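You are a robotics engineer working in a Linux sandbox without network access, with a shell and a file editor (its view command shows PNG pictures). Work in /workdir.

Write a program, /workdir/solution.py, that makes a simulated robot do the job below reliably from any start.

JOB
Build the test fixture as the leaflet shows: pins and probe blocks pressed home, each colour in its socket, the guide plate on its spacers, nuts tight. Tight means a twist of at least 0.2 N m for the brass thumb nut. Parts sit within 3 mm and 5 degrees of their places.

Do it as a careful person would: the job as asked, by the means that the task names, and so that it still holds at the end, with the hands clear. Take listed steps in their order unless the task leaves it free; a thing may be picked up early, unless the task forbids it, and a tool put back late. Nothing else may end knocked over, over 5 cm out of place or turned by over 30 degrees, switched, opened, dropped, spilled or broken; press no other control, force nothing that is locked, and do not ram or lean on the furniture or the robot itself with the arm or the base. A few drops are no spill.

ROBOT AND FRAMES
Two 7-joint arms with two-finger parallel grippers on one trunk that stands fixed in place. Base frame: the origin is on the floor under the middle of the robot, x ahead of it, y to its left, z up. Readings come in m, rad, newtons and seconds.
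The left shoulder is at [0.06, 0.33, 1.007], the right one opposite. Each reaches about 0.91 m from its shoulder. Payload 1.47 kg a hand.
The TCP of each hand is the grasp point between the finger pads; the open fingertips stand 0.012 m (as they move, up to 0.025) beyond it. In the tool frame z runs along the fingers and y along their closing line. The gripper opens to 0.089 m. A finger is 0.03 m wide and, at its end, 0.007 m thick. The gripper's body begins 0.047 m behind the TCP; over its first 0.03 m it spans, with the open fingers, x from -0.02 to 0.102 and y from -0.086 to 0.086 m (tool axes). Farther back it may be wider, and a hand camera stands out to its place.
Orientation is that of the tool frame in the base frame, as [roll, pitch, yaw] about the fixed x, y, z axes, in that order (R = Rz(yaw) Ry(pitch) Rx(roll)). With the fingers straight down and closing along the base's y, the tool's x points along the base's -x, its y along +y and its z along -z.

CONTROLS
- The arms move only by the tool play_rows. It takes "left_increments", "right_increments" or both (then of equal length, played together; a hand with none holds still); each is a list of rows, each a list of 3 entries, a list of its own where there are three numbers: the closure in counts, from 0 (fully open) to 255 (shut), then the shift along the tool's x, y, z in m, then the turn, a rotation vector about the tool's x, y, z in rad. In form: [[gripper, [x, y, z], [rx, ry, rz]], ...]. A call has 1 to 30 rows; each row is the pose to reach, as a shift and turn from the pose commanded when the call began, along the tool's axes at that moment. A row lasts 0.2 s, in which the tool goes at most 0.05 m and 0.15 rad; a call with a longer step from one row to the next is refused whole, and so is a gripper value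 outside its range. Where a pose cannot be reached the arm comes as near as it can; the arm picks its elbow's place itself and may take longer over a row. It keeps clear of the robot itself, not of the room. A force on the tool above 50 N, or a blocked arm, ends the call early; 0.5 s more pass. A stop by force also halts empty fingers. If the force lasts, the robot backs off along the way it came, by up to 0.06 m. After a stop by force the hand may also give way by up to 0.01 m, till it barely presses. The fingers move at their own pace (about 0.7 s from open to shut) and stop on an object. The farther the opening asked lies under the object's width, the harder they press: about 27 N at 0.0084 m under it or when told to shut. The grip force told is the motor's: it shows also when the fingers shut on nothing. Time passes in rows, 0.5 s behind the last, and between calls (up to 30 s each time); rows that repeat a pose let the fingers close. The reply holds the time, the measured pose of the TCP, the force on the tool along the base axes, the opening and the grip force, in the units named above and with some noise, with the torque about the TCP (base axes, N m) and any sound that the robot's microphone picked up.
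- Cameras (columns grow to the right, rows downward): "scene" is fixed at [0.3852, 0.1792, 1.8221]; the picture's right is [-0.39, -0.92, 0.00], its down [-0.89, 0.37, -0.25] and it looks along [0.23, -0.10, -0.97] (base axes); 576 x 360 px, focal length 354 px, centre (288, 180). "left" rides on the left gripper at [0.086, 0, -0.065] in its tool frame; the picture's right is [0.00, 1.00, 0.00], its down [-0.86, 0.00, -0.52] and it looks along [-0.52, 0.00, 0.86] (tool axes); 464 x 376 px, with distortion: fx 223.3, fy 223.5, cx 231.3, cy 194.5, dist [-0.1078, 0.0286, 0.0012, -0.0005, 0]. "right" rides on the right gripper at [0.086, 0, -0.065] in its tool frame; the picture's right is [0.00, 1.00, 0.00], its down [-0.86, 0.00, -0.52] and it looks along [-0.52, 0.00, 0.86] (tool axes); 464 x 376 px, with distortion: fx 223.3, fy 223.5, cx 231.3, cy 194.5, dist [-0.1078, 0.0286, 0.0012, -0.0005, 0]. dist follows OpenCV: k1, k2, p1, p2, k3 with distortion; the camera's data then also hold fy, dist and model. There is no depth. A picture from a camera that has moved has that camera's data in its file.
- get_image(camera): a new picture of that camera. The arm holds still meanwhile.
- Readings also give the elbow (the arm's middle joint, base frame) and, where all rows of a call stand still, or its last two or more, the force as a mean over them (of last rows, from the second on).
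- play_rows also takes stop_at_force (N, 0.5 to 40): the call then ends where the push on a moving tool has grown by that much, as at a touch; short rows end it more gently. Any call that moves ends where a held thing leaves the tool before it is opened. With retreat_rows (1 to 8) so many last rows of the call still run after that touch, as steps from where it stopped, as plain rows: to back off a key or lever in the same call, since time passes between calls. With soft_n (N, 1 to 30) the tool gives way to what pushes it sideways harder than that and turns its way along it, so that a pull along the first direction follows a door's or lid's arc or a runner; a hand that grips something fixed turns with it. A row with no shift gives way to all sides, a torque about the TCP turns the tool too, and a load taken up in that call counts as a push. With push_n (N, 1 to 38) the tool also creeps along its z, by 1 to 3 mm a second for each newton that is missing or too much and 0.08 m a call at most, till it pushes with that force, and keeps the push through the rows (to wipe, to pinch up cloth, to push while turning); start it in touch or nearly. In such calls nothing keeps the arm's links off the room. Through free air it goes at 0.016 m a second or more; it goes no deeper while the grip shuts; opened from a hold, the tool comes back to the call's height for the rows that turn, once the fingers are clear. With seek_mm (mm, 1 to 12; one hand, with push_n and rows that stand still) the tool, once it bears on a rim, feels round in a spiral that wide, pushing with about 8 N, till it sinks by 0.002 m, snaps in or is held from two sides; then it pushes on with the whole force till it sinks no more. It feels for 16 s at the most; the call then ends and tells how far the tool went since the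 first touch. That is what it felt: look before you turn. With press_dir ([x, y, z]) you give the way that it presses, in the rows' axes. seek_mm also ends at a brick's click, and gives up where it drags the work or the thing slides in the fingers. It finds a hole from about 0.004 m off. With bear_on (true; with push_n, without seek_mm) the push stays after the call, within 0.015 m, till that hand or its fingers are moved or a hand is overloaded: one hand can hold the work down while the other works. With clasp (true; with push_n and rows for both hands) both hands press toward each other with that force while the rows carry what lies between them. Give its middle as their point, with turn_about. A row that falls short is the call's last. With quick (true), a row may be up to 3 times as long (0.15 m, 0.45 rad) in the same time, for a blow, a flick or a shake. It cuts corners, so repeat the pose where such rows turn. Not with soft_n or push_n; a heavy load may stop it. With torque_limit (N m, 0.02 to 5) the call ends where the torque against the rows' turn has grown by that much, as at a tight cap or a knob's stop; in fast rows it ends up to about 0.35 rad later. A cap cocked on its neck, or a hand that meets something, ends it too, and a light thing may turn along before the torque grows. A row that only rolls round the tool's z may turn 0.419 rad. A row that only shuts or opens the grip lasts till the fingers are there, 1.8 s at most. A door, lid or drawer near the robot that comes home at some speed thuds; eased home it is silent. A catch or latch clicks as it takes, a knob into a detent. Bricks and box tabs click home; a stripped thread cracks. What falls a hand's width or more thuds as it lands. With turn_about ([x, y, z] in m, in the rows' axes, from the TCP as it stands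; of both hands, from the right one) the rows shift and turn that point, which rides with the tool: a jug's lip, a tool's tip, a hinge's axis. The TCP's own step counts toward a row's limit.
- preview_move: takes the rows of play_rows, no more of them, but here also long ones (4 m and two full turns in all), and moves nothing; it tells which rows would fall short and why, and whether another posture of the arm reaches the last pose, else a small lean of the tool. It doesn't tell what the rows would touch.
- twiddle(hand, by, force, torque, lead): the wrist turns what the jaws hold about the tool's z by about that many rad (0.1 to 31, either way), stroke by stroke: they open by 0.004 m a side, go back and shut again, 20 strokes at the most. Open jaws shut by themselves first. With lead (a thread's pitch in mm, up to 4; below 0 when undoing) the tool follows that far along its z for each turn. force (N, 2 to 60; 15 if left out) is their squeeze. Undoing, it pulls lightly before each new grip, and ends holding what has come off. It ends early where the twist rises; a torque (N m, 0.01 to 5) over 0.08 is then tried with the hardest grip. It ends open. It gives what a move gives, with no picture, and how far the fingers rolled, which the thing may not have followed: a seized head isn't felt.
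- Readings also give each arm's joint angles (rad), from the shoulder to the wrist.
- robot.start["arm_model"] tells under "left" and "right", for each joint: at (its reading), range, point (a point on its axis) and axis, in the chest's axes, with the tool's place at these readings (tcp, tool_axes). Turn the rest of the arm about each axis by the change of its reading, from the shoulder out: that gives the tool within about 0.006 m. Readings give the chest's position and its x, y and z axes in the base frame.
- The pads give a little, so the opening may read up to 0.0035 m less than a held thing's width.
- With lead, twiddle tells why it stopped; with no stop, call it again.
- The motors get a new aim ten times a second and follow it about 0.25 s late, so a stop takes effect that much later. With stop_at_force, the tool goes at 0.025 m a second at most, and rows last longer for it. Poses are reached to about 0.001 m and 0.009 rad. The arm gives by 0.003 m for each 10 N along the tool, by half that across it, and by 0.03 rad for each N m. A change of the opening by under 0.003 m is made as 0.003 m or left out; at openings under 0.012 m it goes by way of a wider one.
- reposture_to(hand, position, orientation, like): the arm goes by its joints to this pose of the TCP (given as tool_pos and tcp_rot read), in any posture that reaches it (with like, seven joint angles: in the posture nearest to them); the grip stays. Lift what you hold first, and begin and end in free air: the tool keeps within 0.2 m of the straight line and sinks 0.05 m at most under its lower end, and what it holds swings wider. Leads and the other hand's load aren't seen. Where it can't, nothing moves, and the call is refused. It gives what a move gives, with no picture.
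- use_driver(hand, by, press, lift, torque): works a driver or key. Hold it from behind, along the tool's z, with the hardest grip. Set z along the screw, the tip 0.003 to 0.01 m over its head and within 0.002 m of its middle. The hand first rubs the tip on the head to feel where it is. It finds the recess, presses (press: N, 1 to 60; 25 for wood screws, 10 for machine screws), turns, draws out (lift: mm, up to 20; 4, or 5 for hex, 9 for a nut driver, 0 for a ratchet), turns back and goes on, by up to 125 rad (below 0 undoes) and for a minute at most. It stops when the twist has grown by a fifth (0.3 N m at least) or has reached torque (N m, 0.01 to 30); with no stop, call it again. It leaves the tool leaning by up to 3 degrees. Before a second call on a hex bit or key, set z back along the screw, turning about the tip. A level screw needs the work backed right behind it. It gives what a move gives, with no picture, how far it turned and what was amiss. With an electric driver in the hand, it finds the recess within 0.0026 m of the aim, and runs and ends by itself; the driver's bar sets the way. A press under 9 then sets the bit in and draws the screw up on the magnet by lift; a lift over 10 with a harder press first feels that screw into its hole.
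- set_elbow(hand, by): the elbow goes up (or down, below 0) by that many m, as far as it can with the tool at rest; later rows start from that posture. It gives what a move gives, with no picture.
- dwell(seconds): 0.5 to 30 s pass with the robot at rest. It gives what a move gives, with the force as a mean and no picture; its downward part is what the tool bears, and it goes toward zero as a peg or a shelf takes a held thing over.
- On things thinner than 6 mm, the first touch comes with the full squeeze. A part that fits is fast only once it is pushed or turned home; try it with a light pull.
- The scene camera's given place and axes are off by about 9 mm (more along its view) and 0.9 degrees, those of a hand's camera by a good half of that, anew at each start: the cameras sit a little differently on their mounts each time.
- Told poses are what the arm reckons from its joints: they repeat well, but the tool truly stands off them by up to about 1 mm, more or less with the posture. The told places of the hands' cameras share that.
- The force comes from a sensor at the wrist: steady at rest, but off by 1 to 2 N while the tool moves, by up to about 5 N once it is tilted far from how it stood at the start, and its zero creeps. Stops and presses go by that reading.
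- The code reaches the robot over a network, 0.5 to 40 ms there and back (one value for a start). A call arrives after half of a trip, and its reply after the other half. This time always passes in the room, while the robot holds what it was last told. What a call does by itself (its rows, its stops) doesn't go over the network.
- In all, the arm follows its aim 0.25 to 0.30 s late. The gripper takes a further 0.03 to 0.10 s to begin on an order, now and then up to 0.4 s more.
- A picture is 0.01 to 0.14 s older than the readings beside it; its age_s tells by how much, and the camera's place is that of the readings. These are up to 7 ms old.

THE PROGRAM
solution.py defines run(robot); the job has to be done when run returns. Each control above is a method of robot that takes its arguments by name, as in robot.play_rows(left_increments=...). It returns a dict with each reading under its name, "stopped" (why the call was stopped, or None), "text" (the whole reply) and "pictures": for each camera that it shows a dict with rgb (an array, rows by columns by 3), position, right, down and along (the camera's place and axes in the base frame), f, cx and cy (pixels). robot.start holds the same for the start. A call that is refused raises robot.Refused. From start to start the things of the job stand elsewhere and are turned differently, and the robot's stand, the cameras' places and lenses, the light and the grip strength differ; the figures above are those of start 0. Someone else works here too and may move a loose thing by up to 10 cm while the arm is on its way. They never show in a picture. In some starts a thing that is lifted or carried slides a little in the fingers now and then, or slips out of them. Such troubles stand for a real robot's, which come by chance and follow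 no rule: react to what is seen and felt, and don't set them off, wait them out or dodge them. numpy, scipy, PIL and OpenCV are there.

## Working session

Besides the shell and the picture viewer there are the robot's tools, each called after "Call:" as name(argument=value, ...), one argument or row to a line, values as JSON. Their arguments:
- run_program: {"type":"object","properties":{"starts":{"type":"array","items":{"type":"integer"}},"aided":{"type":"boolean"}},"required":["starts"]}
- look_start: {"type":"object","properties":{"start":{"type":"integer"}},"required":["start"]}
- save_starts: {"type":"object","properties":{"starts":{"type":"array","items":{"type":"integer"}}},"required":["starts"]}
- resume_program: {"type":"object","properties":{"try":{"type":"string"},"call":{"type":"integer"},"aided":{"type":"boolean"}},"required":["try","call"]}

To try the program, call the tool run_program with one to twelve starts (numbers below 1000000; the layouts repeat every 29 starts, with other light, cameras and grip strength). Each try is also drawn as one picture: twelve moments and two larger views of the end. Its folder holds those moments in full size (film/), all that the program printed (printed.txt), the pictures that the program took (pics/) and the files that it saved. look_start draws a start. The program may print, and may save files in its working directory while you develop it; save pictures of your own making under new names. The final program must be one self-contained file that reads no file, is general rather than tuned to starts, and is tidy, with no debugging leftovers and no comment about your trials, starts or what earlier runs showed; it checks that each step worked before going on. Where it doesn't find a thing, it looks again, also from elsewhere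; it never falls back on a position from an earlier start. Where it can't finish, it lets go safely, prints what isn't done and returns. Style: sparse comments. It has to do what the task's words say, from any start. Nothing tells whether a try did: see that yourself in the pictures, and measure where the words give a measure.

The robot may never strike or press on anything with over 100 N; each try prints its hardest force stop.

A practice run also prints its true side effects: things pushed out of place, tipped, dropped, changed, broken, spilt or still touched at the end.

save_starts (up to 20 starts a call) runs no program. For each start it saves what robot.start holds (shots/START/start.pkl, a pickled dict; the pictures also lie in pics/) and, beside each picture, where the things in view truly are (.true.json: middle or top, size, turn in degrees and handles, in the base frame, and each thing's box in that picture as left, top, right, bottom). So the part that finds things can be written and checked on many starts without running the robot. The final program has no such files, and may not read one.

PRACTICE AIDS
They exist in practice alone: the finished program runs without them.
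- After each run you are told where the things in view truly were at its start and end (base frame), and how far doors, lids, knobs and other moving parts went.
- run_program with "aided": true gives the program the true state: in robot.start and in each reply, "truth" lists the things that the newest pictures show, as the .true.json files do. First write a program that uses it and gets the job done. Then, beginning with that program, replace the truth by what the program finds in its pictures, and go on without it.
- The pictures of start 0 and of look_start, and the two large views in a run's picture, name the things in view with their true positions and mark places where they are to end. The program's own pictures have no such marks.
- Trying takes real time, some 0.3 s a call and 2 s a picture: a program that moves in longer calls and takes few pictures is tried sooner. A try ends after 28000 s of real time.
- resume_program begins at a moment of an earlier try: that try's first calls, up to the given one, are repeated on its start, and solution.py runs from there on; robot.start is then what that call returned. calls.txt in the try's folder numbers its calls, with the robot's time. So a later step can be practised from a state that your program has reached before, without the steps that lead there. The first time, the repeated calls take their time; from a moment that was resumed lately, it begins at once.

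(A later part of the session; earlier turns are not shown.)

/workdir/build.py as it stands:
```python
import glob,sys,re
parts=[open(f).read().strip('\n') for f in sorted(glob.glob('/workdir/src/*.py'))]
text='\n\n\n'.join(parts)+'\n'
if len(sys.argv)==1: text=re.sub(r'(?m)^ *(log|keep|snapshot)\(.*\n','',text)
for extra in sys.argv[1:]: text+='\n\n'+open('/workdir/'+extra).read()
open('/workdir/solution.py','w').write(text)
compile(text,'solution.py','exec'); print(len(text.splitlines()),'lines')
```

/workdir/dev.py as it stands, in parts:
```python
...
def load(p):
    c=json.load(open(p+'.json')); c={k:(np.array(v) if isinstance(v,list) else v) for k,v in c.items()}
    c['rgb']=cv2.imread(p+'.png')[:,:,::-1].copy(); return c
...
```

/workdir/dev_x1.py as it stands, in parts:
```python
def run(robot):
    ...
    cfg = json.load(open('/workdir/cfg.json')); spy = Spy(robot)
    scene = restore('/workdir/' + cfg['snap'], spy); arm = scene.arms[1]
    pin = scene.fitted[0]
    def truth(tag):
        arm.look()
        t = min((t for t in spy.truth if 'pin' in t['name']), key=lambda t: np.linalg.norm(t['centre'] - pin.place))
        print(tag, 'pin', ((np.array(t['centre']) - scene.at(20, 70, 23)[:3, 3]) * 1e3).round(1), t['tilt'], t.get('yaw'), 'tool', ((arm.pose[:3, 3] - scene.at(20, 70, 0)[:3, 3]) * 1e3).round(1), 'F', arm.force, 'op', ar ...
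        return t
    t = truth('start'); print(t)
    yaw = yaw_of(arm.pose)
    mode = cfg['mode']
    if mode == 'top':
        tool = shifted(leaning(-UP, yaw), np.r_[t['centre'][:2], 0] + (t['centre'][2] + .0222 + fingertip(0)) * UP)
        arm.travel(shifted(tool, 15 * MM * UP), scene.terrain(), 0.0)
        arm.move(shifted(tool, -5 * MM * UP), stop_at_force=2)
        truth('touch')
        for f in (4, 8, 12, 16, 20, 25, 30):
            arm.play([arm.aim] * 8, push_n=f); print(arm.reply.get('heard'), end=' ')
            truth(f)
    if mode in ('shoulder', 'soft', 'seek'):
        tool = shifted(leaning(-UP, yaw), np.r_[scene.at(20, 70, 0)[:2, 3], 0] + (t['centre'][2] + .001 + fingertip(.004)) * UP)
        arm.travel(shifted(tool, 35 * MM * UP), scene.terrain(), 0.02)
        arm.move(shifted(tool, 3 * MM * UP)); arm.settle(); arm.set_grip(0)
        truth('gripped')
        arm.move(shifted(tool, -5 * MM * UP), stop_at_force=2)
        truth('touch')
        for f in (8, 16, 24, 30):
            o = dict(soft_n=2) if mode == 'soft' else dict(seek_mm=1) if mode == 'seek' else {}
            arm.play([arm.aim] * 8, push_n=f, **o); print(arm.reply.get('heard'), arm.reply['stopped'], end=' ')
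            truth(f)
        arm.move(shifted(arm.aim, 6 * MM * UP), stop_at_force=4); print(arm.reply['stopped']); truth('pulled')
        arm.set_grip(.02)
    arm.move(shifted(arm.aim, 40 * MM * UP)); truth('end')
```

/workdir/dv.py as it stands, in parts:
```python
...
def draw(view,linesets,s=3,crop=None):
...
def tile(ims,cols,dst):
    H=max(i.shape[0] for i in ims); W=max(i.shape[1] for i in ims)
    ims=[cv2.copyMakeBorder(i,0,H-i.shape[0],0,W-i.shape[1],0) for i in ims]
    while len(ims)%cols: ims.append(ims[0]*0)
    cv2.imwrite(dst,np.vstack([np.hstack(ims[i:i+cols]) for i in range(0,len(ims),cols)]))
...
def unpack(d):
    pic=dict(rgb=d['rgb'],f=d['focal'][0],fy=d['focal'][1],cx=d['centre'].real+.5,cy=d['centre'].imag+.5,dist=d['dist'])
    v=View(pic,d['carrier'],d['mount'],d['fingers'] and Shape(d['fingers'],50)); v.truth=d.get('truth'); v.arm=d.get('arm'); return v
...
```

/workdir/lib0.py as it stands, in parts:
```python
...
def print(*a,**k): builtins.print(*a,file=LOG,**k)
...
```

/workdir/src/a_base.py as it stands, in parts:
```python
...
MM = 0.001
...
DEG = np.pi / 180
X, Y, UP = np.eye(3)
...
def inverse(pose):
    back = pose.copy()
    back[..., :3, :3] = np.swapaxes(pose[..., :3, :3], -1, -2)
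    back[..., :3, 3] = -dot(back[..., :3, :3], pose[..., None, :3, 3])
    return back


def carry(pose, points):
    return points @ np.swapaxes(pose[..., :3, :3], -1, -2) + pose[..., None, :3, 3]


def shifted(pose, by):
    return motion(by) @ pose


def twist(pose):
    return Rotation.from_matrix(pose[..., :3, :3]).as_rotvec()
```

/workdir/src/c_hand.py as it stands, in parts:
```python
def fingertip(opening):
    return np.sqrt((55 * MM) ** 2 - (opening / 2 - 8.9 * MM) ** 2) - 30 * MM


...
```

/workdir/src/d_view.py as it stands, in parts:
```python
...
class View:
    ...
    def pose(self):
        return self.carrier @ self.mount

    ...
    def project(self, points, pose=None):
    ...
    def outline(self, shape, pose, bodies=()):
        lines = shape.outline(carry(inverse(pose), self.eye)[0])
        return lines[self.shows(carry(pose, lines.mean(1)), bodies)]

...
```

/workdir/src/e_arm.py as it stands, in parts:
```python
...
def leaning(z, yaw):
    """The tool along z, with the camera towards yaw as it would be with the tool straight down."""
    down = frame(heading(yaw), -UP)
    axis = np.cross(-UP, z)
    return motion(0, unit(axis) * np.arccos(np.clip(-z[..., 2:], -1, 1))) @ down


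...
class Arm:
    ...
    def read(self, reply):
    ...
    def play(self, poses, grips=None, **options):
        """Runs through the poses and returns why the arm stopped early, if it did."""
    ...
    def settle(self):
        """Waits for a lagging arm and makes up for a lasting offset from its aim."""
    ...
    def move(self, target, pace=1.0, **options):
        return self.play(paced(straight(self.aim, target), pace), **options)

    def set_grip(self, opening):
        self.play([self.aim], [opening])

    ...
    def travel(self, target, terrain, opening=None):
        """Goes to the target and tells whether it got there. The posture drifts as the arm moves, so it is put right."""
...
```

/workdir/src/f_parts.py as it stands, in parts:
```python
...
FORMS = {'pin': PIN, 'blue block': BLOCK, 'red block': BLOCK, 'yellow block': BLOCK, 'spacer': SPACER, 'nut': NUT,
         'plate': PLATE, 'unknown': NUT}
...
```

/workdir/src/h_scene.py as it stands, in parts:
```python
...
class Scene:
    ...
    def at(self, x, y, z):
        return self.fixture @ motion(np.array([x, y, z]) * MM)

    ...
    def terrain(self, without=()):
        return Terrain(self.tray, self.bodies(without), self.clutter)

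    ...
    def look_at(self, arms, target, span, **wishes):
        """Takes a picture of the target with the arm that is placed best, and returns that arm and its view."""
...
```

```bash
cd /workdir && grep "#13[0-9] " runs/026_start10/log.txt | cut -c1-200; head -8 runs/027_start10/log.txt | cut -c1-200; sed -n 1,5p runs/026_start10/calls.txt | cut -c1-200; sed -n 134,141p runs/026_start10/calls.txt | cut -c1-200
```

```text
  #130 t=236 r set_ by=0.3 p=[0.6152, 0.0504, 0.8607] op=0.0139 F=[0.5, 0.2, -0.7] q=[0.8, 0.8, -0.3, 1.1, 0.2, 1.2, 0.7]  
  #131 t=236 r play 1 p=[0.6151, 0.0505, 0.8607] op=0.0139 F=[0.3, 0.3, -0.8] q=[0.8, 0.8, -0.3, 1.1, 0.2, 1.2, 0.7]  
  #132 pic right
  #133 t=238 r play 2 p=[0.6147, 0.0508, 0.8554] op=0.0139 F=[0.2, 0.0, -0.3] q=[0.8, 0.8, -0.3, 1.2, 0.2, 1.1, 0.8]  
  #134 t=239 r play 2 stop_at_force=4 p=[0.6149, 0.0499, 0.8474] op=0.0139 F=[0.3, -0.2, 0.1] q=[0.8, 0.8, -0.3, 1.3, 0.2, 1.1, 0.8] stopped in row 2 (right hand): the force on the tool changed by as 
  #135 t=241 r play 8 push_n=20 press_dir=[-0.06  0.01  1.  ] p=[0.6177, 0.0492, 0.8389] op=0.0139 F=[-6.2, -6.3, 17.8] q=[0.8, 0.8, -0.3, 1.2, 0.2, 1.0, 0.8]  
  #136 t=242 r play 1 p=[0.6177, 0.0492, 0.8388] op=0.0216 F=[-0.1, 0.1, -0.4] q=[0.8, 0.8, -0.3, 1.3, 0.2, 1.0, 0.8]  
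  #137 t=244 r play 3 p=[0.6157, 0.0498, 0.8696] op=0.0216 F=[0.0, 0.2, -0.4] q=[0.8, 0.8, -0.3, 1.2, 0.2, 1.1, 0.8]  
  #138 t=245 r play 1 p=[0.6158, 0.0499, 0.8691] op=0.0216 F=[0.1, 0.0, -0.5] q=[0.8, 0.8, -0.3, 1.2, 0.2, 1.1, 0.8]  
  #139 pic right
  #140 t=245 r play 1 p=[0.6159, 0.0499, 0.8688] op=0.0216 F=[0.0, 0.0, -0.7] q=[0.8, 0.8, -0.3, 1.2, 0.2, 1.1, 0.8]  
  #141 pic right
  #142 t=247 r play 3 p=[0.614, 0.051, 0.8793] op=0.0041 F=[0.3, 0.0, 0.2] q=[0.8, 0.8, -0.3, 1.1, 0.2, 1.2, 0.8]  
  #143 t=247 r play 1 p=[0.614, 0.0509, 0.8794] op=0.0041 F=[0.2, 0.2, -0.4] q=[0.8, 0.8, -0.3, 1.1, 0.2, 1.2, 0.8]  
  #144 t=248 r play 2 p=[0.6165, 0.0506, 0.8949] op=0.0041 F=[0.2, -0.1, -0.1] q=[0.8, 0.8, -0.3, 1.1, 0.2, 1.3, 0.8]  
  #145 t=250 r play 2 stop_at_force=2 p=[0.617, 0.05, 0.8774] op=0.0041 F=[0.1, 0.2, -0.1] q=[0.8, 0.8, -0.3, 1.1, 0.2, 1.2, 0.8] stopped in row 2 (right hand): the force on the tool changed by as muc
  #146 t=250 r play 1 p=[0.6171, 0.05, 0.8777] op=0.0041 F=[-0.1, 0.0, 0.1] q=[0.8, 0.8, -0.3, 1.1, 0.2, 1.2, 0.8]  
  #147 pic right
1 6.6 s play_rows
2 7.3 s play_rows
3 13.9 s play_rows
4 14.7 s play_rows
5 14.7 s get_image
134 239.0 s play_rows
135 241.2 s play_rows
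136 242.5 s play_rows
137 243.8 s play_rows
138 244.6 s play_rows
139 244.6 s get_image
140 247.4 s play_rows
141 248.2 s set_elbow
```

```bash
cd /workdir && grep -v pic runs/027_start10/log.txt | sed 's/ q=\[[^]]*\]//' | cut -c1-150 | tail -19; grep -B1 -A3 "push_n" runs/010_start*/log.txt runs/010_start*/printed.txt 2>/dev/null | cut -c1-200 | head -20; grep "#10[7-9] \|#11[0-2] \|#18[1-6] \|#21[0-4] \|#25[3-7] " runs/026_start10/log.txt | sed 's/ q=\[[^]]*\]//' | cut -c1-130
```

```text
  #144 t=248 r play 2 p=[0.6165, 0.0506, 0.8949] op=0.0041 F=[0.2, -0.1, -0.1]  
  #145 t=250 r play 2 stop_at_force=2 p=[0.617, 0.05, 0.8774] op=0.0041 F=[0.1, 0.2, -0.1] stopped in row 2 (right hand): the force on the tool change
  #146 t=250 r play 1 p=[0.6171, 0.05, 0.8777] op=0.0041 F=[-0.1, 0.0, 0.1]  
  #148 t=253 r play 8 push_n=4 p=[0.6169, 0.0505, 0.8759] op=0.0041 F=[-0.4, -0.1, 3.6]  
  #149 t=253 r play 1 p=[0.6169, 0.0505, 0.8759] op=0.0041 F=[-0.1, 0.0, 3.5]  
  #151 t=256 r play 8 push_n=8 p=[0.618, 0.0509, 0.8751] op=0.0041 F=[-0.3, 0.3, 7.5]  
  #152 t=256 r play 1 p=[0.6181, 0.0509, 0.8751] op=0.0041 F=[-0.2, 0.3, 7.6]  
  #154 t=258 r play 8 push_n=12 p=[0.6199, 0.0507, 0.8742] op=0.0041 F=[0.5, -0.2, 11.3]  
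  #155 t=259 r play 1 p=[0.62, 0.0505, 0.8741] op=0.0041 F=[0.8, -0.3, 11.4]  
  #157 t=261 r play 8 push_n=16 p=[0.6204, 0.05, 0.8682] op=0.0041 F=[0.9, -2.1, 13.2]  
  #158 t=262 r play 1 p=[0.6205, 0.0499, 0.8681] op=0.0041 F=[1.0, -2.1, 13.2]  
  #160 t=264 r play 8 push_n=20 p=[0.6223, 0.0486, 0.8611] op=0.0041 F=[-0.5, -4.7, 18.5]  
  #161 t=265 r play 1 p=[0.6228, 0.0485, 0.8598] op=0.0041 F=[0.9, -4.1, 16.5]  
  #163 t=267 r play 8 push_n=25 p=[0.623, 0.0483, 0.8594] op=0.0041 F=[-0.3, -5.5, 24.7]  
  #164 t=268 r play 1 p=[0.6231, 0.0483, 0.8594] op=0.0041 F=[-0.1, -5.3, 24.7]  
  #166 t=270 r play 8 push_n=30 p=[0.6231, 0.0487, 0.8592] op=0.0041 F=[-2.2, -6.3, 29.8]  
  #167 t=271 r play 1 p=[0.6231, 0.0487, 0.8592] op=0.0041 F=[-2.3, -6.9, 29.8]  
  #169 t=272 r play 3 p=[0.6174, 0.0499, 0.8733] op=0.0041 F=[0.1, 0.3, -0.8]  
  #170 t=273 r play 1 p=[0.6173, 0.0502, 0.873] op=0.0041 F=[0.4, 0.7, -1.2]  
  #107 t=185 r play 2 stop_at_force=4 p=[0.5802, -0.1083, 0.8414] op=0.0139 F=[-1.4, 1.1, -1.3] stopped in row 2 (right hand): the
  #108 t=202 r play 3 push_n=6 press_dir=[-0.98  0.01  0.21] seek_mm=3 p=[0.5801, -0.1068, 0.8362] op=0.0139 F=[0.9, -0.4, 2.3]  
  #109 t=203 r play 1 p=[0.58, -0.1069, 0.8361] op=0.0221 F=[-1.5, 1.0, -1.7]  
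  #110 t=205 r play 3 p=[0.5787, -0.1057, 0.8789] op=0.0221 F=[-1.8, 1.0, -2.1]  
  #111 t=205 r play 1 p=[0.5787, -0.1058, 0.8784] op=0.0221 F=[-1.7, 1.1, -2.0]  
  #112 pic right
  #181 t=298 r play 2 stop_at_force=4 p=[0.58, -0.1089, 0.8361] op=0.0137 F=[-1.7, 1.4, -0.9] stopped in row 2 (right hand): the f
  #182 t=315 r play 3 push_n=6 press_dir=[-1.   -0.    0.04] seek_mm=3 p=[0.5796, -0.1069, 0.8318] op=0.0139 F=[-8.2, -6.2, 7.5]  
  #183 t=316 r play 1 p=[0.5796, -0.1069, 0.8317] op=0.0216 F=[-1.8, 0.8, -1.3]  
  #184 t=318 r play 3 p=[0.5808, -0.1048, 0.874] op=0.0216 F=[-1.8, 1.4, -1.6]  
  #185 t=318 r play 1 p=[0.5808, -0.1048, 0.8736] op=0.0216 F=[-2.0, 1.3, -1.7]  
  #186 pic right
  #210 t=351 r play 2 stop_at_force=4 p=[0.576, -0.0894, 0.8492] op=0.0139 F=[-0.4, 0.3, 0.5] stopped in row 2 (right hand): the f
  #211 t=357 r play 3 push_n=20 press_dir=[-0.05 -0.01  1.  ] seek_mm=3 p=[0.5766, -0.0897, 0.8385] op=0.0139 F=[0.5, 0.0, 0.0] st
  #212 t=358 r play 1 p=[0.5765, -0.0898, 0.8384] op=0.0223 F=[0.0, 0.2, -0.3]  
  #213 t=359 r play 3 p=[0.5769, -0.0899, 0.8832] op=0.0223 F=[0.2, 0.0, -0.5]  
  #214 t=360 r play 1 p=[0.577, -0.0898, 0.8828] op=0.0223 F=[-0.2, 0.5, -0.3]  
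  #253 t=410 r play 2 stop_at_force=4 p=[0.6346, 0.0211, 0.8469] op=0.018 F=[0.0, 0.5, 0.4] stopped in row 1 (right hand): the for
  #254 t=416 r play 3 push_n=20 press_dir=[ 0.01 -0.    1.  ] seek_mm=3 p=[0.6347, 0.024, 0.8394] op=0.018 F=[0.5, 0.1, 0.7] stopp
  #255 t=416 r play 1 p=[0.6347, 0.0239, 0.8392] op=0.0259 F=[0.3, 0.0, -0.1]  
  #256 t=418 r play 3 p=[0.6353, 0.024, 0.8838] op=0.0259 F=[-0.3, 0.4, -0.6]  
  #257 t=418 r play 1 p=[0.6352, 0.024, 0.8836] op=0.0259 F=[-0.2, 0.3, -0.4]  
```

```bash
cd /workdir && python3 - <<'EOF'
import re
s=open('dev_x1.py').read()
s=s.replace("    t = truth('start'); print(t)\n","    arm.aim = arm.pose; arm.move(shifted(arm.aim, 30 * MM * UP)); t = truth('start')\n")
s=s.replace("for f in (8, 16, 24, 30):","for f in cfg['forces']:").replace("dict(seek_mm=1)","dict(seek_mm=2)")
s=s.replace("        arm.move(shifted(arm.aim, 6 * MM * UP), stop_at_force=4); print(arm.reply['stopped']); truth('pulled')\n","")
s=s.replace("    arm.move(shifted(arm.aim, 40 * MM * UP)); truth('end')","    arm.move(shifted(arm.aim, 40 * MM * UP)); arm.settle(); truth('end'); arm.aim = arm.pose; scene.look_at([arm], pin.place, .11, aside=.8)")
open('dev_x1.py','w').write(s)
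EOF
echo '{"snap": "runs/026_start10/snap_1.pkl", "mode": "seek", "forces": [15, 22, 30]}' > cfg.json; python3 build.py dev_tail.py dev_x1.py
```

```text
1720 lines
```

Call:
resume_program(
  try="runs/026_start10",
  call=139,
  aided=true,
)

```text
start 10: the program ran to its end; ended at 307 s after 27 calls; force stops 0; side effects: none; picture: runs/028_start10/film.png
truly, at the start (base frame, m): green guide plate middle [0.65, 0.236, 0.784], turned -90.0 degrees; white spacer middle [0.509, 0.122, 0.774], turned 78.0 degrees; white spacer middle [0.42, 0.091, 0.774], turned 27.0 degrees; white spacer middle [0.425, 0.302, 0.774], turned -135.0 degrees; white spacer middle [0.462, -0.176, 0.774], turned -148.0 degrees; blue probe block middle [0.734, -0.273, 0.767], turned 172.0 degrees; red probe block middle [0.584, -0.401, 0.761], turned -25.0 degrees; blue probe block middle [0.634, -0.37, 0.767], turned 128.0 degrees; yellow probe block middle [0.405, -0.214, 0.761], turned -178.0 degrees; blue probe block middle [0.73, -0.135, 0.767], turned -3.0 degrees; red probe block middle [0.716, -0.335, 0.767], turned -74.0 degrees; red probe block middle [0.452, -0.33, 0.767], turned 175.0 degrees; yellow probe block middle [0.394, 0.0, 0.759], turned -164.0 degrees; yellow probe block middle [0.405, -0.1, 0.763], turned -154.0 degrees; tooling pin middle [0.465, -0.111, 0.765], turned 81.0 degrees; tooling pin middle [0.523, -0.166, 0.765], turned 74.0 degrees
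truly, at the end (base frame, m): green guide plate middle [0.65, 0.236, 0.784], turned -90.0 degrees; white spacer middle [0.509, 0.122, 0.774], turned 78.0 degrees; white spacer middle [0.42, 0.091, 0.774], turned 27.0 degrees; white spacer middle [0.425, 0.302, 0.774], turned -135.0 degrees; blue probe block middle [0.734, -0.273, 0.767], turned 172.0 degrees; red probe block middle [0.584, -0.401, 0.761], turned -24.0 degrees; blue probe block middle [0.634, -0.37, 0.767], turned 128.0 degrees; yellow probe block middle [0.405, -0.214, 0.761], turned -178.0 degrees; blue probe block middle [0.73, -0.135, 0.767], turned -3.0 degrees; red probe block middle [0.716, -0.335, 0.767], turned -74.0 degrees; red probe block middle [0.452, -0.33, 0.767], turned 175.0 degrees; yellow probe block middle [0.394, 0.0, 0.759], turned -164.0 degrees; yellow probe block middle [0.406, -0.099, 0.761], turned -156.0 degrees; tooling pin middle [0.616, 0.05, 0.828], turned -70.0 degrees; brass thumb nut middle [0.468, 0.345, 0.766], turned 149.0 degrees; brass thumb nut middle [0.506, 0.276, 0.766], turned -147.0 degrees
start pin [ 1.5 -0.5  6.5] 6 -74.0 tool [ 0.7 -0.7 95.9] F [ 0.   0.5 -0.4] op 0.0216
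gripped pin [ 1.5 -0.5  6.5] 6 -74.0 tool [-0.6  0.  58.3] F [ 0.   1.3 -0.7] op 0.0041
touch pin [ 1.5 -0.5  6.5] 6 -74.0 tool [-0.3  0.2 58.2] F [ 0.2  0.5 -0.7] op 0.0041
None None 15 pin [1.5 0.5 5.5] 6 -73.0 tool [-0.2  0.2 55.5] F [-0.4 -0.7  6.6] op 0.0041
None None 22 pin [1.5 0.5 5.5] 6 -74.0 tool [ 0.1  0.7 54. ] F [-4.3 -3.4  9.8] op 0.0041
snap stopped in row 8 (right hand): it sank and bears again, or is held from two sides; the commanded pose is now the measured one 30 pin [0.5 0.5 1.5] 1 -70.0 tool [-2.4  1.4 49.4] F [-0.9 -0.3  0. ] op 0.0041
end pin [0.5 0.5 1.5] 1 -70.0 tool [-1.8  1.  89. ] F [-0.3  0.5 -0.3] op 0.0199
```

```bash
cd /workdir && python3 - <<'EOF'
s=open('dev_x1.py').read()
s=s.replace("    arm.move(shifted(arm.aim, 40 * MM * UP)); arm.settle()","""    if mode == 'manual':
        tool = shifted(leaning(-UP, yaw), np.r_[scene.at(20, 70, 0)[:2, 3], 0] + (t['centre'][2] + .001 + fingertip(.004)) * UP)
        arm.travel(shifted(tool, 35 * MM * UP), scene.terrain(), 0.02)
        arm.move(shifted(tool, 2 * MM * UP)); arm.settle(); arm.set_grip(0)
        truth('gripped')
        for k in range(22):
            arm.play([shifted(arm.aim, (tool - arm.pose)[:3, 3] * [.7, .7, 0] - 1.5 * MM * UP)] * 2)
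            print(k, ((arm.pose[:3, 3] - scene.at(20, 70, 0)[:3, 3]) * 1e3).round(1), ((arm.aim - arm.pose)[:3, 3] * 1e3).round(1), (twist(arm.pose @ inverse(tool)) / DEG).round(1), arm.force, arm.reply.get('heard') or '', arm.reply['stopped'] or '')
            if arm.reply.get('heard') or arm.force[2] > 34: break
        truth('pressed'); arm.move(shifted(arm.pose, 1 * MM * UP)); arm.set_grip(.02)
    arm.move(shifted(arm.aim, 40 * MM * UP)); arm.settle()""").replace("; arm.aim = arm.pose; scene.look_at([arm], pin.place, .11, aside=.8)","")
open('dev_x1.py','w').write(s)
EOF
echo '{"snap": "runs/026_start10/snap_1.pkl", "mode": "manual"}' > cfg.json; python3 build.py dev_tail.py dev_x1.py; ls runs/028_start10/pics | tail -3
```

```text
1730 lines
193_right.png
196_right.json
196_right.png
```

Call:
resume_program(
  try="runs/026_start10",
  call=139,
  aided=true,
)

```text
start 10: the program ran to its end; ended at 274 s after 34 calls; force stops 0; side effects: none; picture: runs/029_start10/film.png
truly, at the start (base frame, m): green guide plate middle [0.65, 0.236, 0.784], turned -90.0 degrees; white spacer middle [0.509, 0.122, 0.774], turned 78.0 degrees; white spacer middle [0.42, 0.091, 0.774], turned 27.0 degrees; white spacer middle [0.425, 0.302, 0.774], turned -135.0 degrees; white spacer middle [0.462, -0.176, 0.774], turned -148.0 degrees; blue probe block middle [0.734, -0.273, 0.767], turned 172.0 degrees; red probe block middle [0.584, -0.401, 0.761], turned -25.0 degrees; blue probe block middle [0.634, -0.37, 0.767], turned 128.0 degrees; yellow probe block middle [0.405, -0.214, 0.761], turned -178.0 degrees; blue probe block middle [0.73, -0.135, 0.767], turned -3.0 degrees; red probe block middle [0.716, -0.335, 0.767], turned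 -74.0 degrees; red probe block middle [0.452, -0.33, 0.767], turned 175.0 degrees; yellow probe block middle [0.394, 0.0, 0.759], turned -164.0 degrees; yellow probe block middle [0.405, -0.1, 0.763], turned -154.0 degrees; tooling pin middle [0.465, -0.111, 0.765], turned 81.0 degrees; tooling pin middle [0.523, -0.166, 0.765], turned 74.0 degrees
truly, at the end (base frame, m): green guide plate middle [0.65, 0.236, 0.784], turned -90.0 degrees; white spacer middle [0.509, 0.122, 0.774], turned 78.0 degrees; white spacer middle [0.42, 0.091, 0.774], turned 27.0 degrees; white spacer middle [0.425, 0.302, 0.774], turned -135.0 degrees; white spacer middle [0.462, -0.176, 0.774], turned -148.0 degrees; blue probe block middle [0.734, -0.273, 0.767], turned 172.0 degrees; red probe block middle [0.584, -0.401, 0.761], turned -25.0 degrees; blue probe block middle [0.634, -0.37, 0.767], turned 128.0 degrees; yellow probe block middle [0.405, -0.214, 0.761], turned -178.0 degrees; blue probe block middle [0.73, -0.135, 0.767], turned -3.0 degrees; red probe block middle [0.716, -0.335, 0.767], turned -74.0 degrees; red probe block middle [0.452, -0.33, 0.767], turned 175.0 degrees; yellow probe block middle [0.394, 0.0, 0.759], turned -164.0 degrees; yellow probe block middle [0.405, -0.1, 0.763], turned -155.0 degrees; tooling pin middle [0.615, 0.05, 0.828], turned -76.0 degrees; tooling pin middle [0.523, -0.166, 0.765], turned 74.0 degrees
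start pin [ 1.5 -0.5  6.5] 6 -74.0 tool [ 0.6 -0.7 96.2] F [-0.1  0.3 -0.8] op 0.0216
gripped pin [ 1.5 -0.5  6.5] 6 -74.0 tool [ 0.1  0.  56.8] F [0.6 0.5 0.4] op 0.0041
0 [ 0.1  0.1 56.8] [-0.2 -0.1 -1.3] [-0.  -0.2 -0. ] [-0.3 -0.2  2.2]  
1 [-0.1  0.1 56.8] [-0.1 -0.2 -2.8] [ 0.  -0.3 -0. ] [ 0.6 -0.2  4.5]  
2 [ 0.1  0.3 56.8] [-0.3 -0.5 -4.3] [-0.1 -0.2 -0. ] [-1.4 -0.9  6.2]  
3 [ 0.   0.1 56.8] [-0.3 -0.5 -5.8] [ 0.1 -0.4 -0. ] [-0.2  0.1  7.9]  
4 [ 0.3  0.1 56.6] [-0.6 -0.6 -7.1] [ 0.1 -0.4 -0. ] [-0.9 -0.5  8.6]  
5 [ 0.3  0.  56.6] [-0.9 -0.6 -8.6] [ 0.2 -0.5 -0. ] [-1.3 -0.5 10.2]  
6 [ 0.7 -0.1 56.5] [ -1.5  -0.5 -10. ] [ 0.1 -0.6 -0. ] [-1.9 -1.3 12.3]  
7 [ 0.8 -0.2 56.3] [ -2.1  -0.3 -11.3] [ 0.3 -0.7 -0. ] [-1.3 -1.4 13.2]  
8 [ 1.1 -0.2 55.6] [ -3.   -0.2 -12.1] [ 0.1 -0.7 -0.1] [-1.  -2.4 14.6]  
9 [ 1.  -0.3 55.5] [ -3.7   0.  -13.5] [ 0.1 -1.  -0.1] [ 0.  -2.5 15.3]  
10 [ 0.8 -0.4 54.9] [ -4.3   0.3 -14.4] [ 0.2 -1.2 -0.1] [ 0.8 -2.5 16.3]  
11 [ 0.8 -0.4 54.8] [ -4.8   0.6 -15.8] [ 0.2 -1.2 -0.1] [ 0.1 -3.  18.7]  
12 [ 0.6 -0.5 54.6] [ -5.2   1.  -17.1] [ 0.3 -1.4 -0.2] [ 1.6 -3.  19.6]  
13 [ 0.6 -0.3 54.4] [ -5.7   1.1 -18.4] [ 0.  -1.4 -0.2] [ 0.4 -4.1 21.1]  
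14 [ 0.6 -0.3 54.4] [ -6.1   1.3 -19.9] [ 0.  -1.4 -0.2] [-1.2 -5.3 23.6]  
15 [ 0.4 -0.3 54.1] [ -6.4   1.5 -21.1] [ 0.1 -1.5 -0.2] [ 0.  -5.3 24.5]  
16 [ 0.4 -0.1 53.7] [ -6.7   1.5 -22.2] [ 0.1 -1.6 -0.2] [-0.8 -5.5 25.8]  
17 [ 0.4 -0.1 53.6] [ -7.    1.5 -23.6] [ 0.1 -1.6 -0.2] [-1.3 -6.2 27.5]  
18 [-1.6  0.6 49.3] [ -5.3   0.9 -20.8] [ 0.  -1.4 -0.2] [-3.1 -6.  25.6] snap 
pressed pin [0.5 0.5 1.5] 2 -77.0 tool [-1.7  0.6 49.2] F [-2.9 -6.  25.3] op 0.0041
end pin [-0.5  0.5  1.5] 1 -76.0 tool [-1.8  0.3 89.9] F [ 0.   0.5 -0.2] op 0.0199
```

```bash
cd /workdir && cat dv.py | head -60; cat > k1.py <<'EOF'
import sys
from dv import *
def kept(path):
    import pickle
    f = open(path, 'rb')
    while True:
        try: yield pickle.load(f)
        except EOFError: return
EOF
```

```text
import json,glob,os,pickle,time
for _f in sorted(glob.glob('/workdir/src/[a-z]_*.py')): exec(compile(open(_f).read(),_f,'exec'))
CAM=frame(np.array([0,1.,0]),unit(np.array([-.5164,0,.8564])),np.array([.086,0,-.065]))
def loadpic(p):
    c=json.load(open(p+'.json')); c['rgb']=cv2.imread(p+'.png')[:,:,::-1].copy(); return c
def draw(view,linesets,s=3,crop=None):
    im=cv2.resize(np.clip(view.rgb,0,255).astype(np.uint8)[:,:,::-1],None,fx=s,fy=s,interpolation=cv2.INTER_CUBIC)
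    for k,lines in enumerate(linesets):
        if not len(lines): continue
        e=(view.project(lines.mean(1))+.5+.5j)*s-.5-.5j
        for a in e: cv2.circle(im,(int(a.real*16),int(a.imag*16)),12,[(255,0,255),(0,0,255),(0,255,0),(255,255,0)][k%4],-1,cv2.LINE_AA,4)
    if crop is not None:
        x0,y0,x1,y1=[int(c*s) for c in crop]; P=int(400*s); im=cv2.copyMakeBorder(im,P,P,P,P,0)[y0+P:y1+P,x0+P:x1+P]
    return im
def tile(ims,cols,dst):
    H=max(i.shape[0] for i in ims); W=max(i.shape[1] for i in ims)
    ims=[cv2.copyMakeBorder(i,0,H-i.shape[0],0,W-i.shape[1],0) for i in ims]
    while len(ims)%cols: ims.append(ims[0]*0)
    cv2.imwrite(dst,np.vstack([np.hstack(ims[i:i+cols]) for i in range(0,len(ims),cols)]))
np.set_printoptions(precision=2,suppress=True,linewidth=200)
def unpack(d):
    pic=dict(rgb=d['rgb'],f=d['focal'][0],fy=d['focal'][1],cx=d['centre'].real+.5,cy=d['centre'].imag+.5,dist=d['dist'])
    v=View(pic,d['carrier'],d['mount'],d['fingers'] and Shape(d['fingers'],50)); v.truth=d.get('truth'); v.arm=d.get('arm'); return v
def load_survey(p):
    d=pickle.load(open(p,'rb')); return unpack(d['wide']),[unpack(v) for v in d['views']],d['kit'],d['start']
def truth_of(wide,views):
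    out=[]
    for t in [t for v in [wide]+views for t in (v.truth or [])]:
        if not any(o['name']==t['name'] and np.linalg.norm(np.subtract(o['centre'],t['centre']))<.004 for o in out): out.append(t)
    return out
def dataset(n):
    d=pickle.load(open(f'/workdir/data/{n}.pkl','rb')); return unpack(d['wide']),[unpack(v) for v in d['views']],d['kit'],d['truth'],d['start']
def runviews(run,arm,k=None):
    out=[]
    for p in sorted(glob.glob(f'/workdir/{run}/pics/*_{arm}.json'))[1:][:k]:
        c=loadpic(p[:-5]); out.append(View(c,camera_pose(c)@inverse(CAM),CAM,Shape(finger_prisms(STROKE)+HOUSING[:1],50)))
    return out
def true_kit(n):
    t=[t for t in json.load(open(f'/workdir/shots/{n%29}/pics/000_scene.true.json'))['things'] if 'plate' in t['name']][0]
    return motion(np.r_[np.array(t['centre'][:2])-[.055,.2563],.804])
def log(*a): pass
def keep(*a): pass
def snapshot(*a): pass
class FakeRobot:
    def __init__(s):
        s.start=pickle.load(open('/workdir/shots/0/start.pkl','rb')); s.Refused=RuntimeError
import pickle as _pickle, zlib as _zlib
_t=open('/workdir/dev_tail.py').read(); exec(_t[_t.index('def restore'):])
```

```bash
cd /workdir && cat >> dv.py <<'EOF'
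def kept(path):
    f = open(path, 'rb')
    while True:
        try: yield pickle.load(f)
        except EOFError: return
EOF
cat > k1.py <<'EOF'
import sys
from dv import *
ims=[]
for d in kept(sys.argv[1]+'/kept.pkl'):
    if d['tag']!='hand': continue
    v=unpack(d['view']); form=FORMS[d['name']]; c=v.project(d['pose'][:3,3][None])[0]
    ims.append(draw(v,[carry(d['pose'],v.outline(form.shape,d['pose']))],3,(c.real-55,c.imag-65,c.real+55,c.imag+45)))
tile(ims,5,'v/k.png')
EOF
python3 k1.py runs/026_start10
```

```text
(no output)
```

View /workdir/v/k.png

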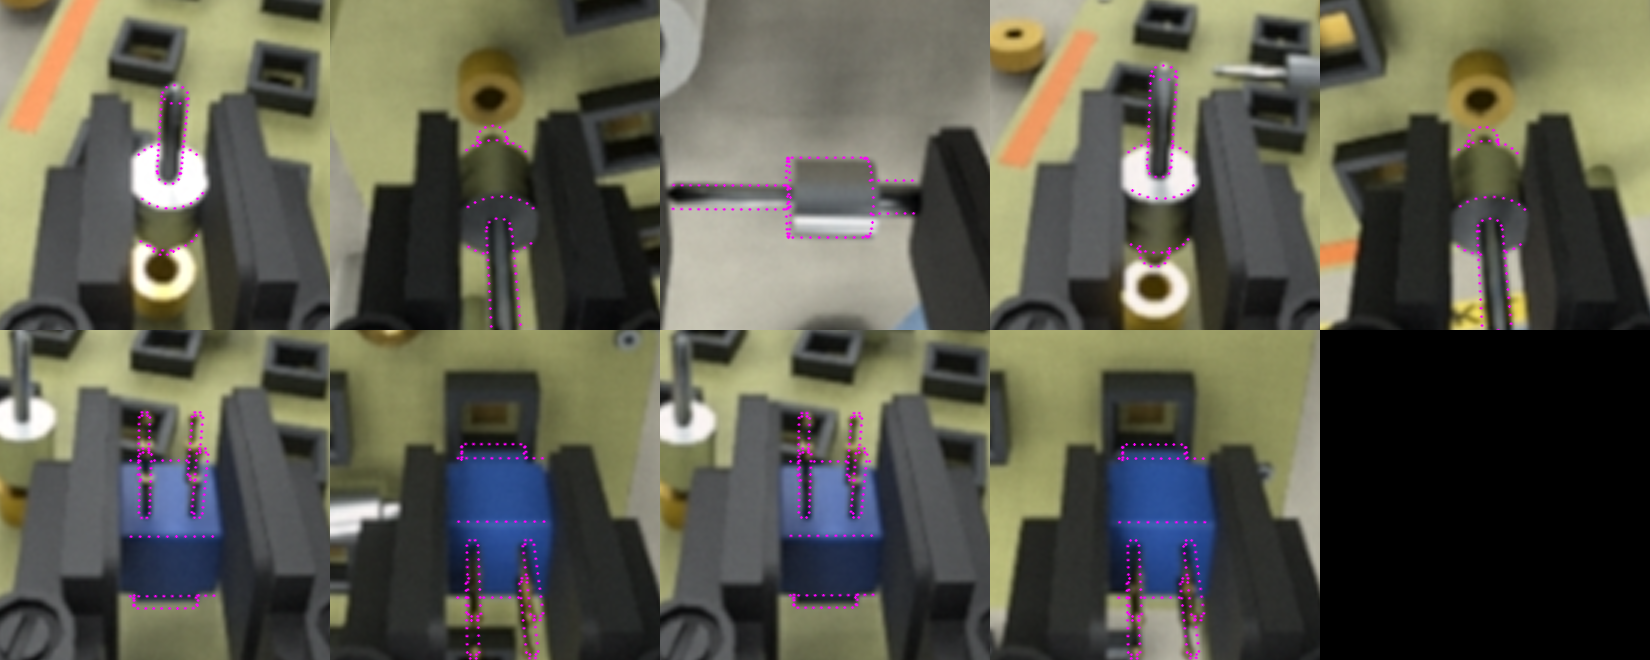

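```bash
cd /workdir
python3 - <<'EOF'
s=open('dev_x1.py').read()
s=s.replace("        truth('gripped')\n        for k in range(22):","        tool = shifted(tool, -2.3 * MM * X); arm.move(shifted(arm.aim, -2.3 * MM * X)); truth('gripped')\n        for k in range(22):").replace("- 1.5 * MM * UP","- 2.5 * MM * UP")
s=s.replace("((arm.aim - arm.pose)[:3, 3] * 1e3).round(1), (twist(arm.pose @ inverse(tool)) / DEG).round(1), ","")
open('dev_x1.py','w').write(s)
EOF
python3 build.py dev_tail.py dev_x1.py
```

```text
1730 lines
```

Call:
resume_program(
  try="runs/026_start10",
  call=139,
  aided=true,
)

```text
start 10: the program ran to its end; ended at 261 s after 22 calls; force stops 0; side effects: none; picture: runs/030_start10/film.png
truly, at the start (base frame, m): green guide plate middle [0.65, 0.236, 0.784], turned -90.0 degrees; white spacer middle [0.509, 0.122, 0.774], turned 78.0 degrees; white spacer middle [0.42, 0.091, 0.774], turned 27.0 degrees; white spacer middle [0.425, 0.302, 0.774], turned -135.0 degrees; white spacer middle [0.462, -0.176, 0.774], turned -148.0 degrees; blue probe block middle [0.734, -0.273, 0.767], turned 172.0 degrees; red probe block middle [0.584, -0.401, 0.761], turned -25.0 degrees; blue probe block middle [0.634, -0.37, 0.767], turned 128.0 degrees; yellow probe block middle [0.405, -0.214, 0.761], turned -178.0 degrees; blue probe block middle [0.73, -0.135, 0.767], turned -3.0 degrees; red probe block middle [0.716, -0.335, 0.767], turned -74.0 degrees; red probe block middle [0.452, -0.33, 0.767], turned 175.0 degrees; yellow probe block middle [0.394, 0.0, 0.759], turned -164.0 degrees; yellow probe block middle [0.405, -0.1, 0.763], turned -154.0 degrees; tooling pin middle [0.465, -0.111, 0.765], turned 81.0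 degrees; tooling pin middle [0.523, -0.166, 0.765], turned 74.0 degrees
truly, at the end (base frame, m): green guide plate middle [0.65, 0.236, 0.784], turned -90.0 degrees; white spacer middle [0.509, 0.122, 0.774], turned 78.0 degrees; white spacer middle [0.42, 0.091, 0.774], turned 27.0 degrees; white spacer middle [0.425, 0.302, 0.774], turned -135.0 degrees; white spacer middle [0.462, -0.176, 0.774], turned -148.0 degrees; blue probe block middle [0.734, -0.273, 0.767], turned 172.0 degrees; red probe block middle [0.584, -0.401, 0.761], turned -24.0 degrees; blue probe block middle [0.634, -0.37, 0.767], turned 128.0 degrees; yellow probe block middle [0.405, -0.214, 0.761], turned -178.0 degrees; blue probe block middle [0.73, -0.135, 0.767], turned -3.0 degrees; red probe block middle [0.716, -0.335, 0.767], turned -74.0 degrees; red probe block middle [0.452, -0.33, 0.767], turned 175.0 degrees; yellow probe block middle [0.394, 0.0, 0.759], turned -164.0 degrees; yellow probe block middle [0.405, -0.1, 0.763], turned -155.0 degrees; tooling pin middle [0.615, 0.05, 0.828], turned -73.0 degrees; tooling pin middle [0.523, -0.166, 0.765], turned 74.0 degrees
start pin [ 1.5 -0.5  6.5] 6 -74.0 tool [ 0.6 -0.7 96.2] F [-0.1  0.3 -0.8] op 0.0216
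gripped pin [ 0.5 -0.5  6.5] 3 -74.0 tool [-1.3  0.  57.1] F [3.  1.6 0.3] op 0.0041
0 [-1.5  0.1 57.1] [3.  0.8 1.6]  
1 [-1.5  0.2 57.1] [ 1.8 -0.1  5.6]  
2 [-1.8  0.  56.9] [2.6 0.4 7.4]  
3 [-1.9  0.3 56. ] [ 1.6  0.2 10.6]  
4 [-1.8  0.4 55.6] [ 0.9 -0.7 12.5]  
5 [-2.5  0.3 51.2] [1.9 0.  9.7] snap 
pressed pin [-0.5  0.5  1.5] 1 -73.0 tool [-2.5  0.3 51.2] F [1.7 0.1 9.3] op 0.0041
end pin [-0.5  0.5  1.5] 1 -73.0 tool [-2.7  0.  92.4] F [ 0.1  0.2 -0.6] op 0.0199
```

```bash
cd /workdir && cat q1.py; cat p8.py; ls data; cat /tmp/s1.txt /tmp/s2.txt | cut -c1-160 | head -30
```

```text
from dv import *
import sys,copy
STUCK=[]
def mkscene(n,seed=0):
    if os.path.exists(f'data/snap{n}.pkl'):
        sc=restore(f'data/snap{n}.pkl',None); known=[(p.name,p.pose,p.share) for p in sc.loose]; K=sc.fixture
    else:
        sc=Scene(FakeRobot()); K=true_kit(n); sc.fixture=sc.tray=K
        sc.leaflet=sc.at(215,-80,-7)@motion(0,-LEAFLET_LEAN*Y); known=pickle.load(open(f'data/s{n}.pkl','rb'))
    sc.colours=[dict(b='blue',r='red',y='yellow')[c] for c in 'brbybrryy']
    T=json.load(open(f'shots/{n}/pics/000_scene.true.json'))['things']; rnd=np.random.default_rng(seed)
    sc.loose=[Part('plate',sc.at(55,256.3,-34))]; G=sc.terrain()
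    for t in T:
        w=t['name'].split(); name=w[0]+' block' if w[-1]=='block' else w[-1]
        if name not in FORMS or name=='plate': continue
        c=np.array(t['centre']); f=FORMS[name]
        k=[p for nm,p,_ in known if nm==name and np.linalg.norm(p[:3,3]-c)<.012]
        if k: sc.loose.append(Part(name,k[0])); continue
        best=None
        for yaw in ([t['yaw']+180] if f is BLOCK and t['tilt']==90 else [])+list(rnd.uniform(0,360,30)):
            p=motion(c,Rotation.from_euler('ZY',[yaw,t['tilt']],degrees=True).as_rotvec())
            p=p@motion(-(f.head-f.foot)/2*UP); g=abs(G.gap(p,f.skin,0))
            if best is None or g<best[0]-.0007: best=g,p
        sc.loose.append(Part(name,G.rested(best[1],f.skin))); sc.loose[-1].guess=1
    nuts=sorted([(s,p) for nm,p,s in known if nm=='nut' and min(apart(p[:3,3],q.place) for q in sc.loose)>.018],key=lambda k:-k[0])
    sc.loose+=[Part('nut',p) for s,p in nuts[:4]]
    return sc
def go(n):
    sc=mkscene(n); out=[]; tt=0; moves=0; worst=0
    steps=[('pin',b) for b in BUSHES]+[(c+' block',s) for c in COLOURS for s,k in zip(SOCKETS,sc.colours) if k==c]+[('spacer',s) for s in STUDS]+[('plate',(0,0))]+[('nut',s) for s in STUDS]
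    for name,seat in steps:
        if not any(p.name==name for p in sc.loose): continue
        part=min([p for p in sc.loose if p.name==name],key=lambda p:apart(p.place,sc.at(*seat,0)[:3,3])); txt=''; odd=False
        where=((part.place-sc.fixture[:3,3])*1e3).round()[:2].astype(int).tolist()
        for k in range(6):
            t0=time.time(); P=Plan(sc,part,seat); ok=P.choose(); tt+=time.time()-t0
            if not ok: txt+=f' STUCK{[int((P.pickings(e)[1]<50).sum()) for e in (False,True)]}'; odd=True; break
            for a in sc.arms: a.parked=a is not P.arm
            txt+=' '+describe(P,V); moves+=1
            if P.shove is not None: part.pose=shifted(part.pose,P.shove*.85); odd=True; continue
            berth=P.berth; part.pose=P.target; odd|=P.cost>14 or berth.home and P.cost>5 or k>2 or abs(P.hold[2,1])>.9
            if berth.home: break
        else: odd=True
        part.pose=sc.at(*seat,SEATS[part.form][0]-7.5*(name=='nut'))
        sc.loose.remove(part); sc.fitted.append(part)
        if odd or V: out.append('   '+'?'*hasattr(part,'guess')+f'{name} {where}->{seat}:{txt}')
    return '\n'.join([f'{n} {sc.fixture[:2,3]} moves {moves} cpu {tt:.0f}']+out)
V='v' in sys.argv
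if __name__=='__main__':
    for n in sys.argv[1:]:
        if n!='v': print(go(int(n)),flush=True)
from dv import *
import sys
for n in map(int,sys.argv[1:]):
    wide,views,K,tr,st=dataset(n); sc=Scene(FakeRobot()); sc.fixture=sc.tray=K
    sc.leaflet=next(r for v in views[::-1] if (r:=read_leaflet(v,K)))[0]
    sc.clutter,sc.clear=find_clutter([wide]+views,K,sc.leaflet)
    sc.loose=[Part('plate',sc.at(55,256.3,-34))]
    sc.recognise(views,K[:3,3],.6)
    pickle.dump([(p.name,p.pose,p.share) for p in sc.loose],open(f'data/s{n}.pkl','wb'))
    print(n,[((p.place-K[:3,3])*1e3).round()[:2].astype(int).tolist()+[round(p.share*100)] for p in sc.loose if p.name=='nut'],flush=True)
0.pkl
1.pkl
10.pkl
11.pkl
12.pkl
13.pkl
14.pkl
15.pkl
16.pkl
19.pkl
2.pkl
20.pkl
25.pkl
3.pkl
4.pkl
5.pkl
6.pkl
7.pkl
8.pkl
9.pkl
log12.txt
log13.txt
log14.txt
log15.txt
log16.txt
log19.txt
log20.txt
log25.txt
log3.txt
log9.txt
p12.pkl
p13.pkl
p14.pkl
p15.pkl
p16.pkl
p19.pkl
p20.pkl
p25.pkl
p3.pkl
p9.pkl
s1.pkl
s10.pkl
s11.pkl
s12.pkl
s13.pkl
s14.pkl
s15.pkl
s16.pkl
s19.pkl
s20.pkl
s25.pkl
s3.pkl
s4.pkl
s5.pkl
s6.pkl
s7.pkl
s8.pkl
s9.pkl
snap0.pkl
snap2.pkl
1 [[-199, 205, 41], [-160, -8, 39], [-126, 294, 72], [116, -31, 65], [-161, 44, 38]]
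3 [[-196, 46, 67], [-193, 4, 46], [-194, 127, 50], [-169, 287, 59]]
4 [[-193, 160, 54], [-73, -160, 80]]
5 [[-142, 389, 67], [-63, 146, 63], [-179, 178, 63]]
6 [[-72, 385, 63], [-140, 56, 66], [-63, 207, 66], [-76, 141, 68]]
7 [[-170, 390, 68], [-160, -36, 39], [-160, 3, 44], [-160, 49, 38], [-195, 211, 62], [-45, 188, 64]]
8 [[-195, 223, 41], [-195, 304, 67], [-185, -14, 40], [129, -37, 63]]
9 [[-189, 2, 63], [-137, 30, 66], [-119, -102, 66], [-160, 50, 39]]
10 [[-112, 70, 69], [-89, 296, 66], [-195, -83, 55], [-168, 231, 59], [-127, 364, 61]]
11 [[-193, 366, 62], [-160, -35, 44], [-84, 292, 69], [-164, 292, 57], [-162, 40, 52]]
12 [[-160, -35, 42], [-40, -386, 58], [-44, 176, 69], [-108, 100, 68]]
13 [[-150, 388, 66], [-42, 349, 68], [-145, 287, 67]]
14 [[-80, 386, 63], [-128, -100, 72], [-170, 9, 63]]
15 [[-90, 238, 68], [-132, 120, 67], [-176, 307, 65]]
16 [[-160, -21, 41], [-136, 163, 66], [-190, 169, 61], [-129, 65, 66], [-176, 44, 61]]
19 [[-127, 224, 67], [-128, -31, 67], [-152, 349, 55], [-175, 251, 62]]
20 [[-195, 250, 42], [-46, 389, 71], [-115, 110, 67], [-132, 365, 60]]
25 [[-201, 267, 51], [154, 237, 72], [-147, -57, 60], [-166, 139, 40]]
```

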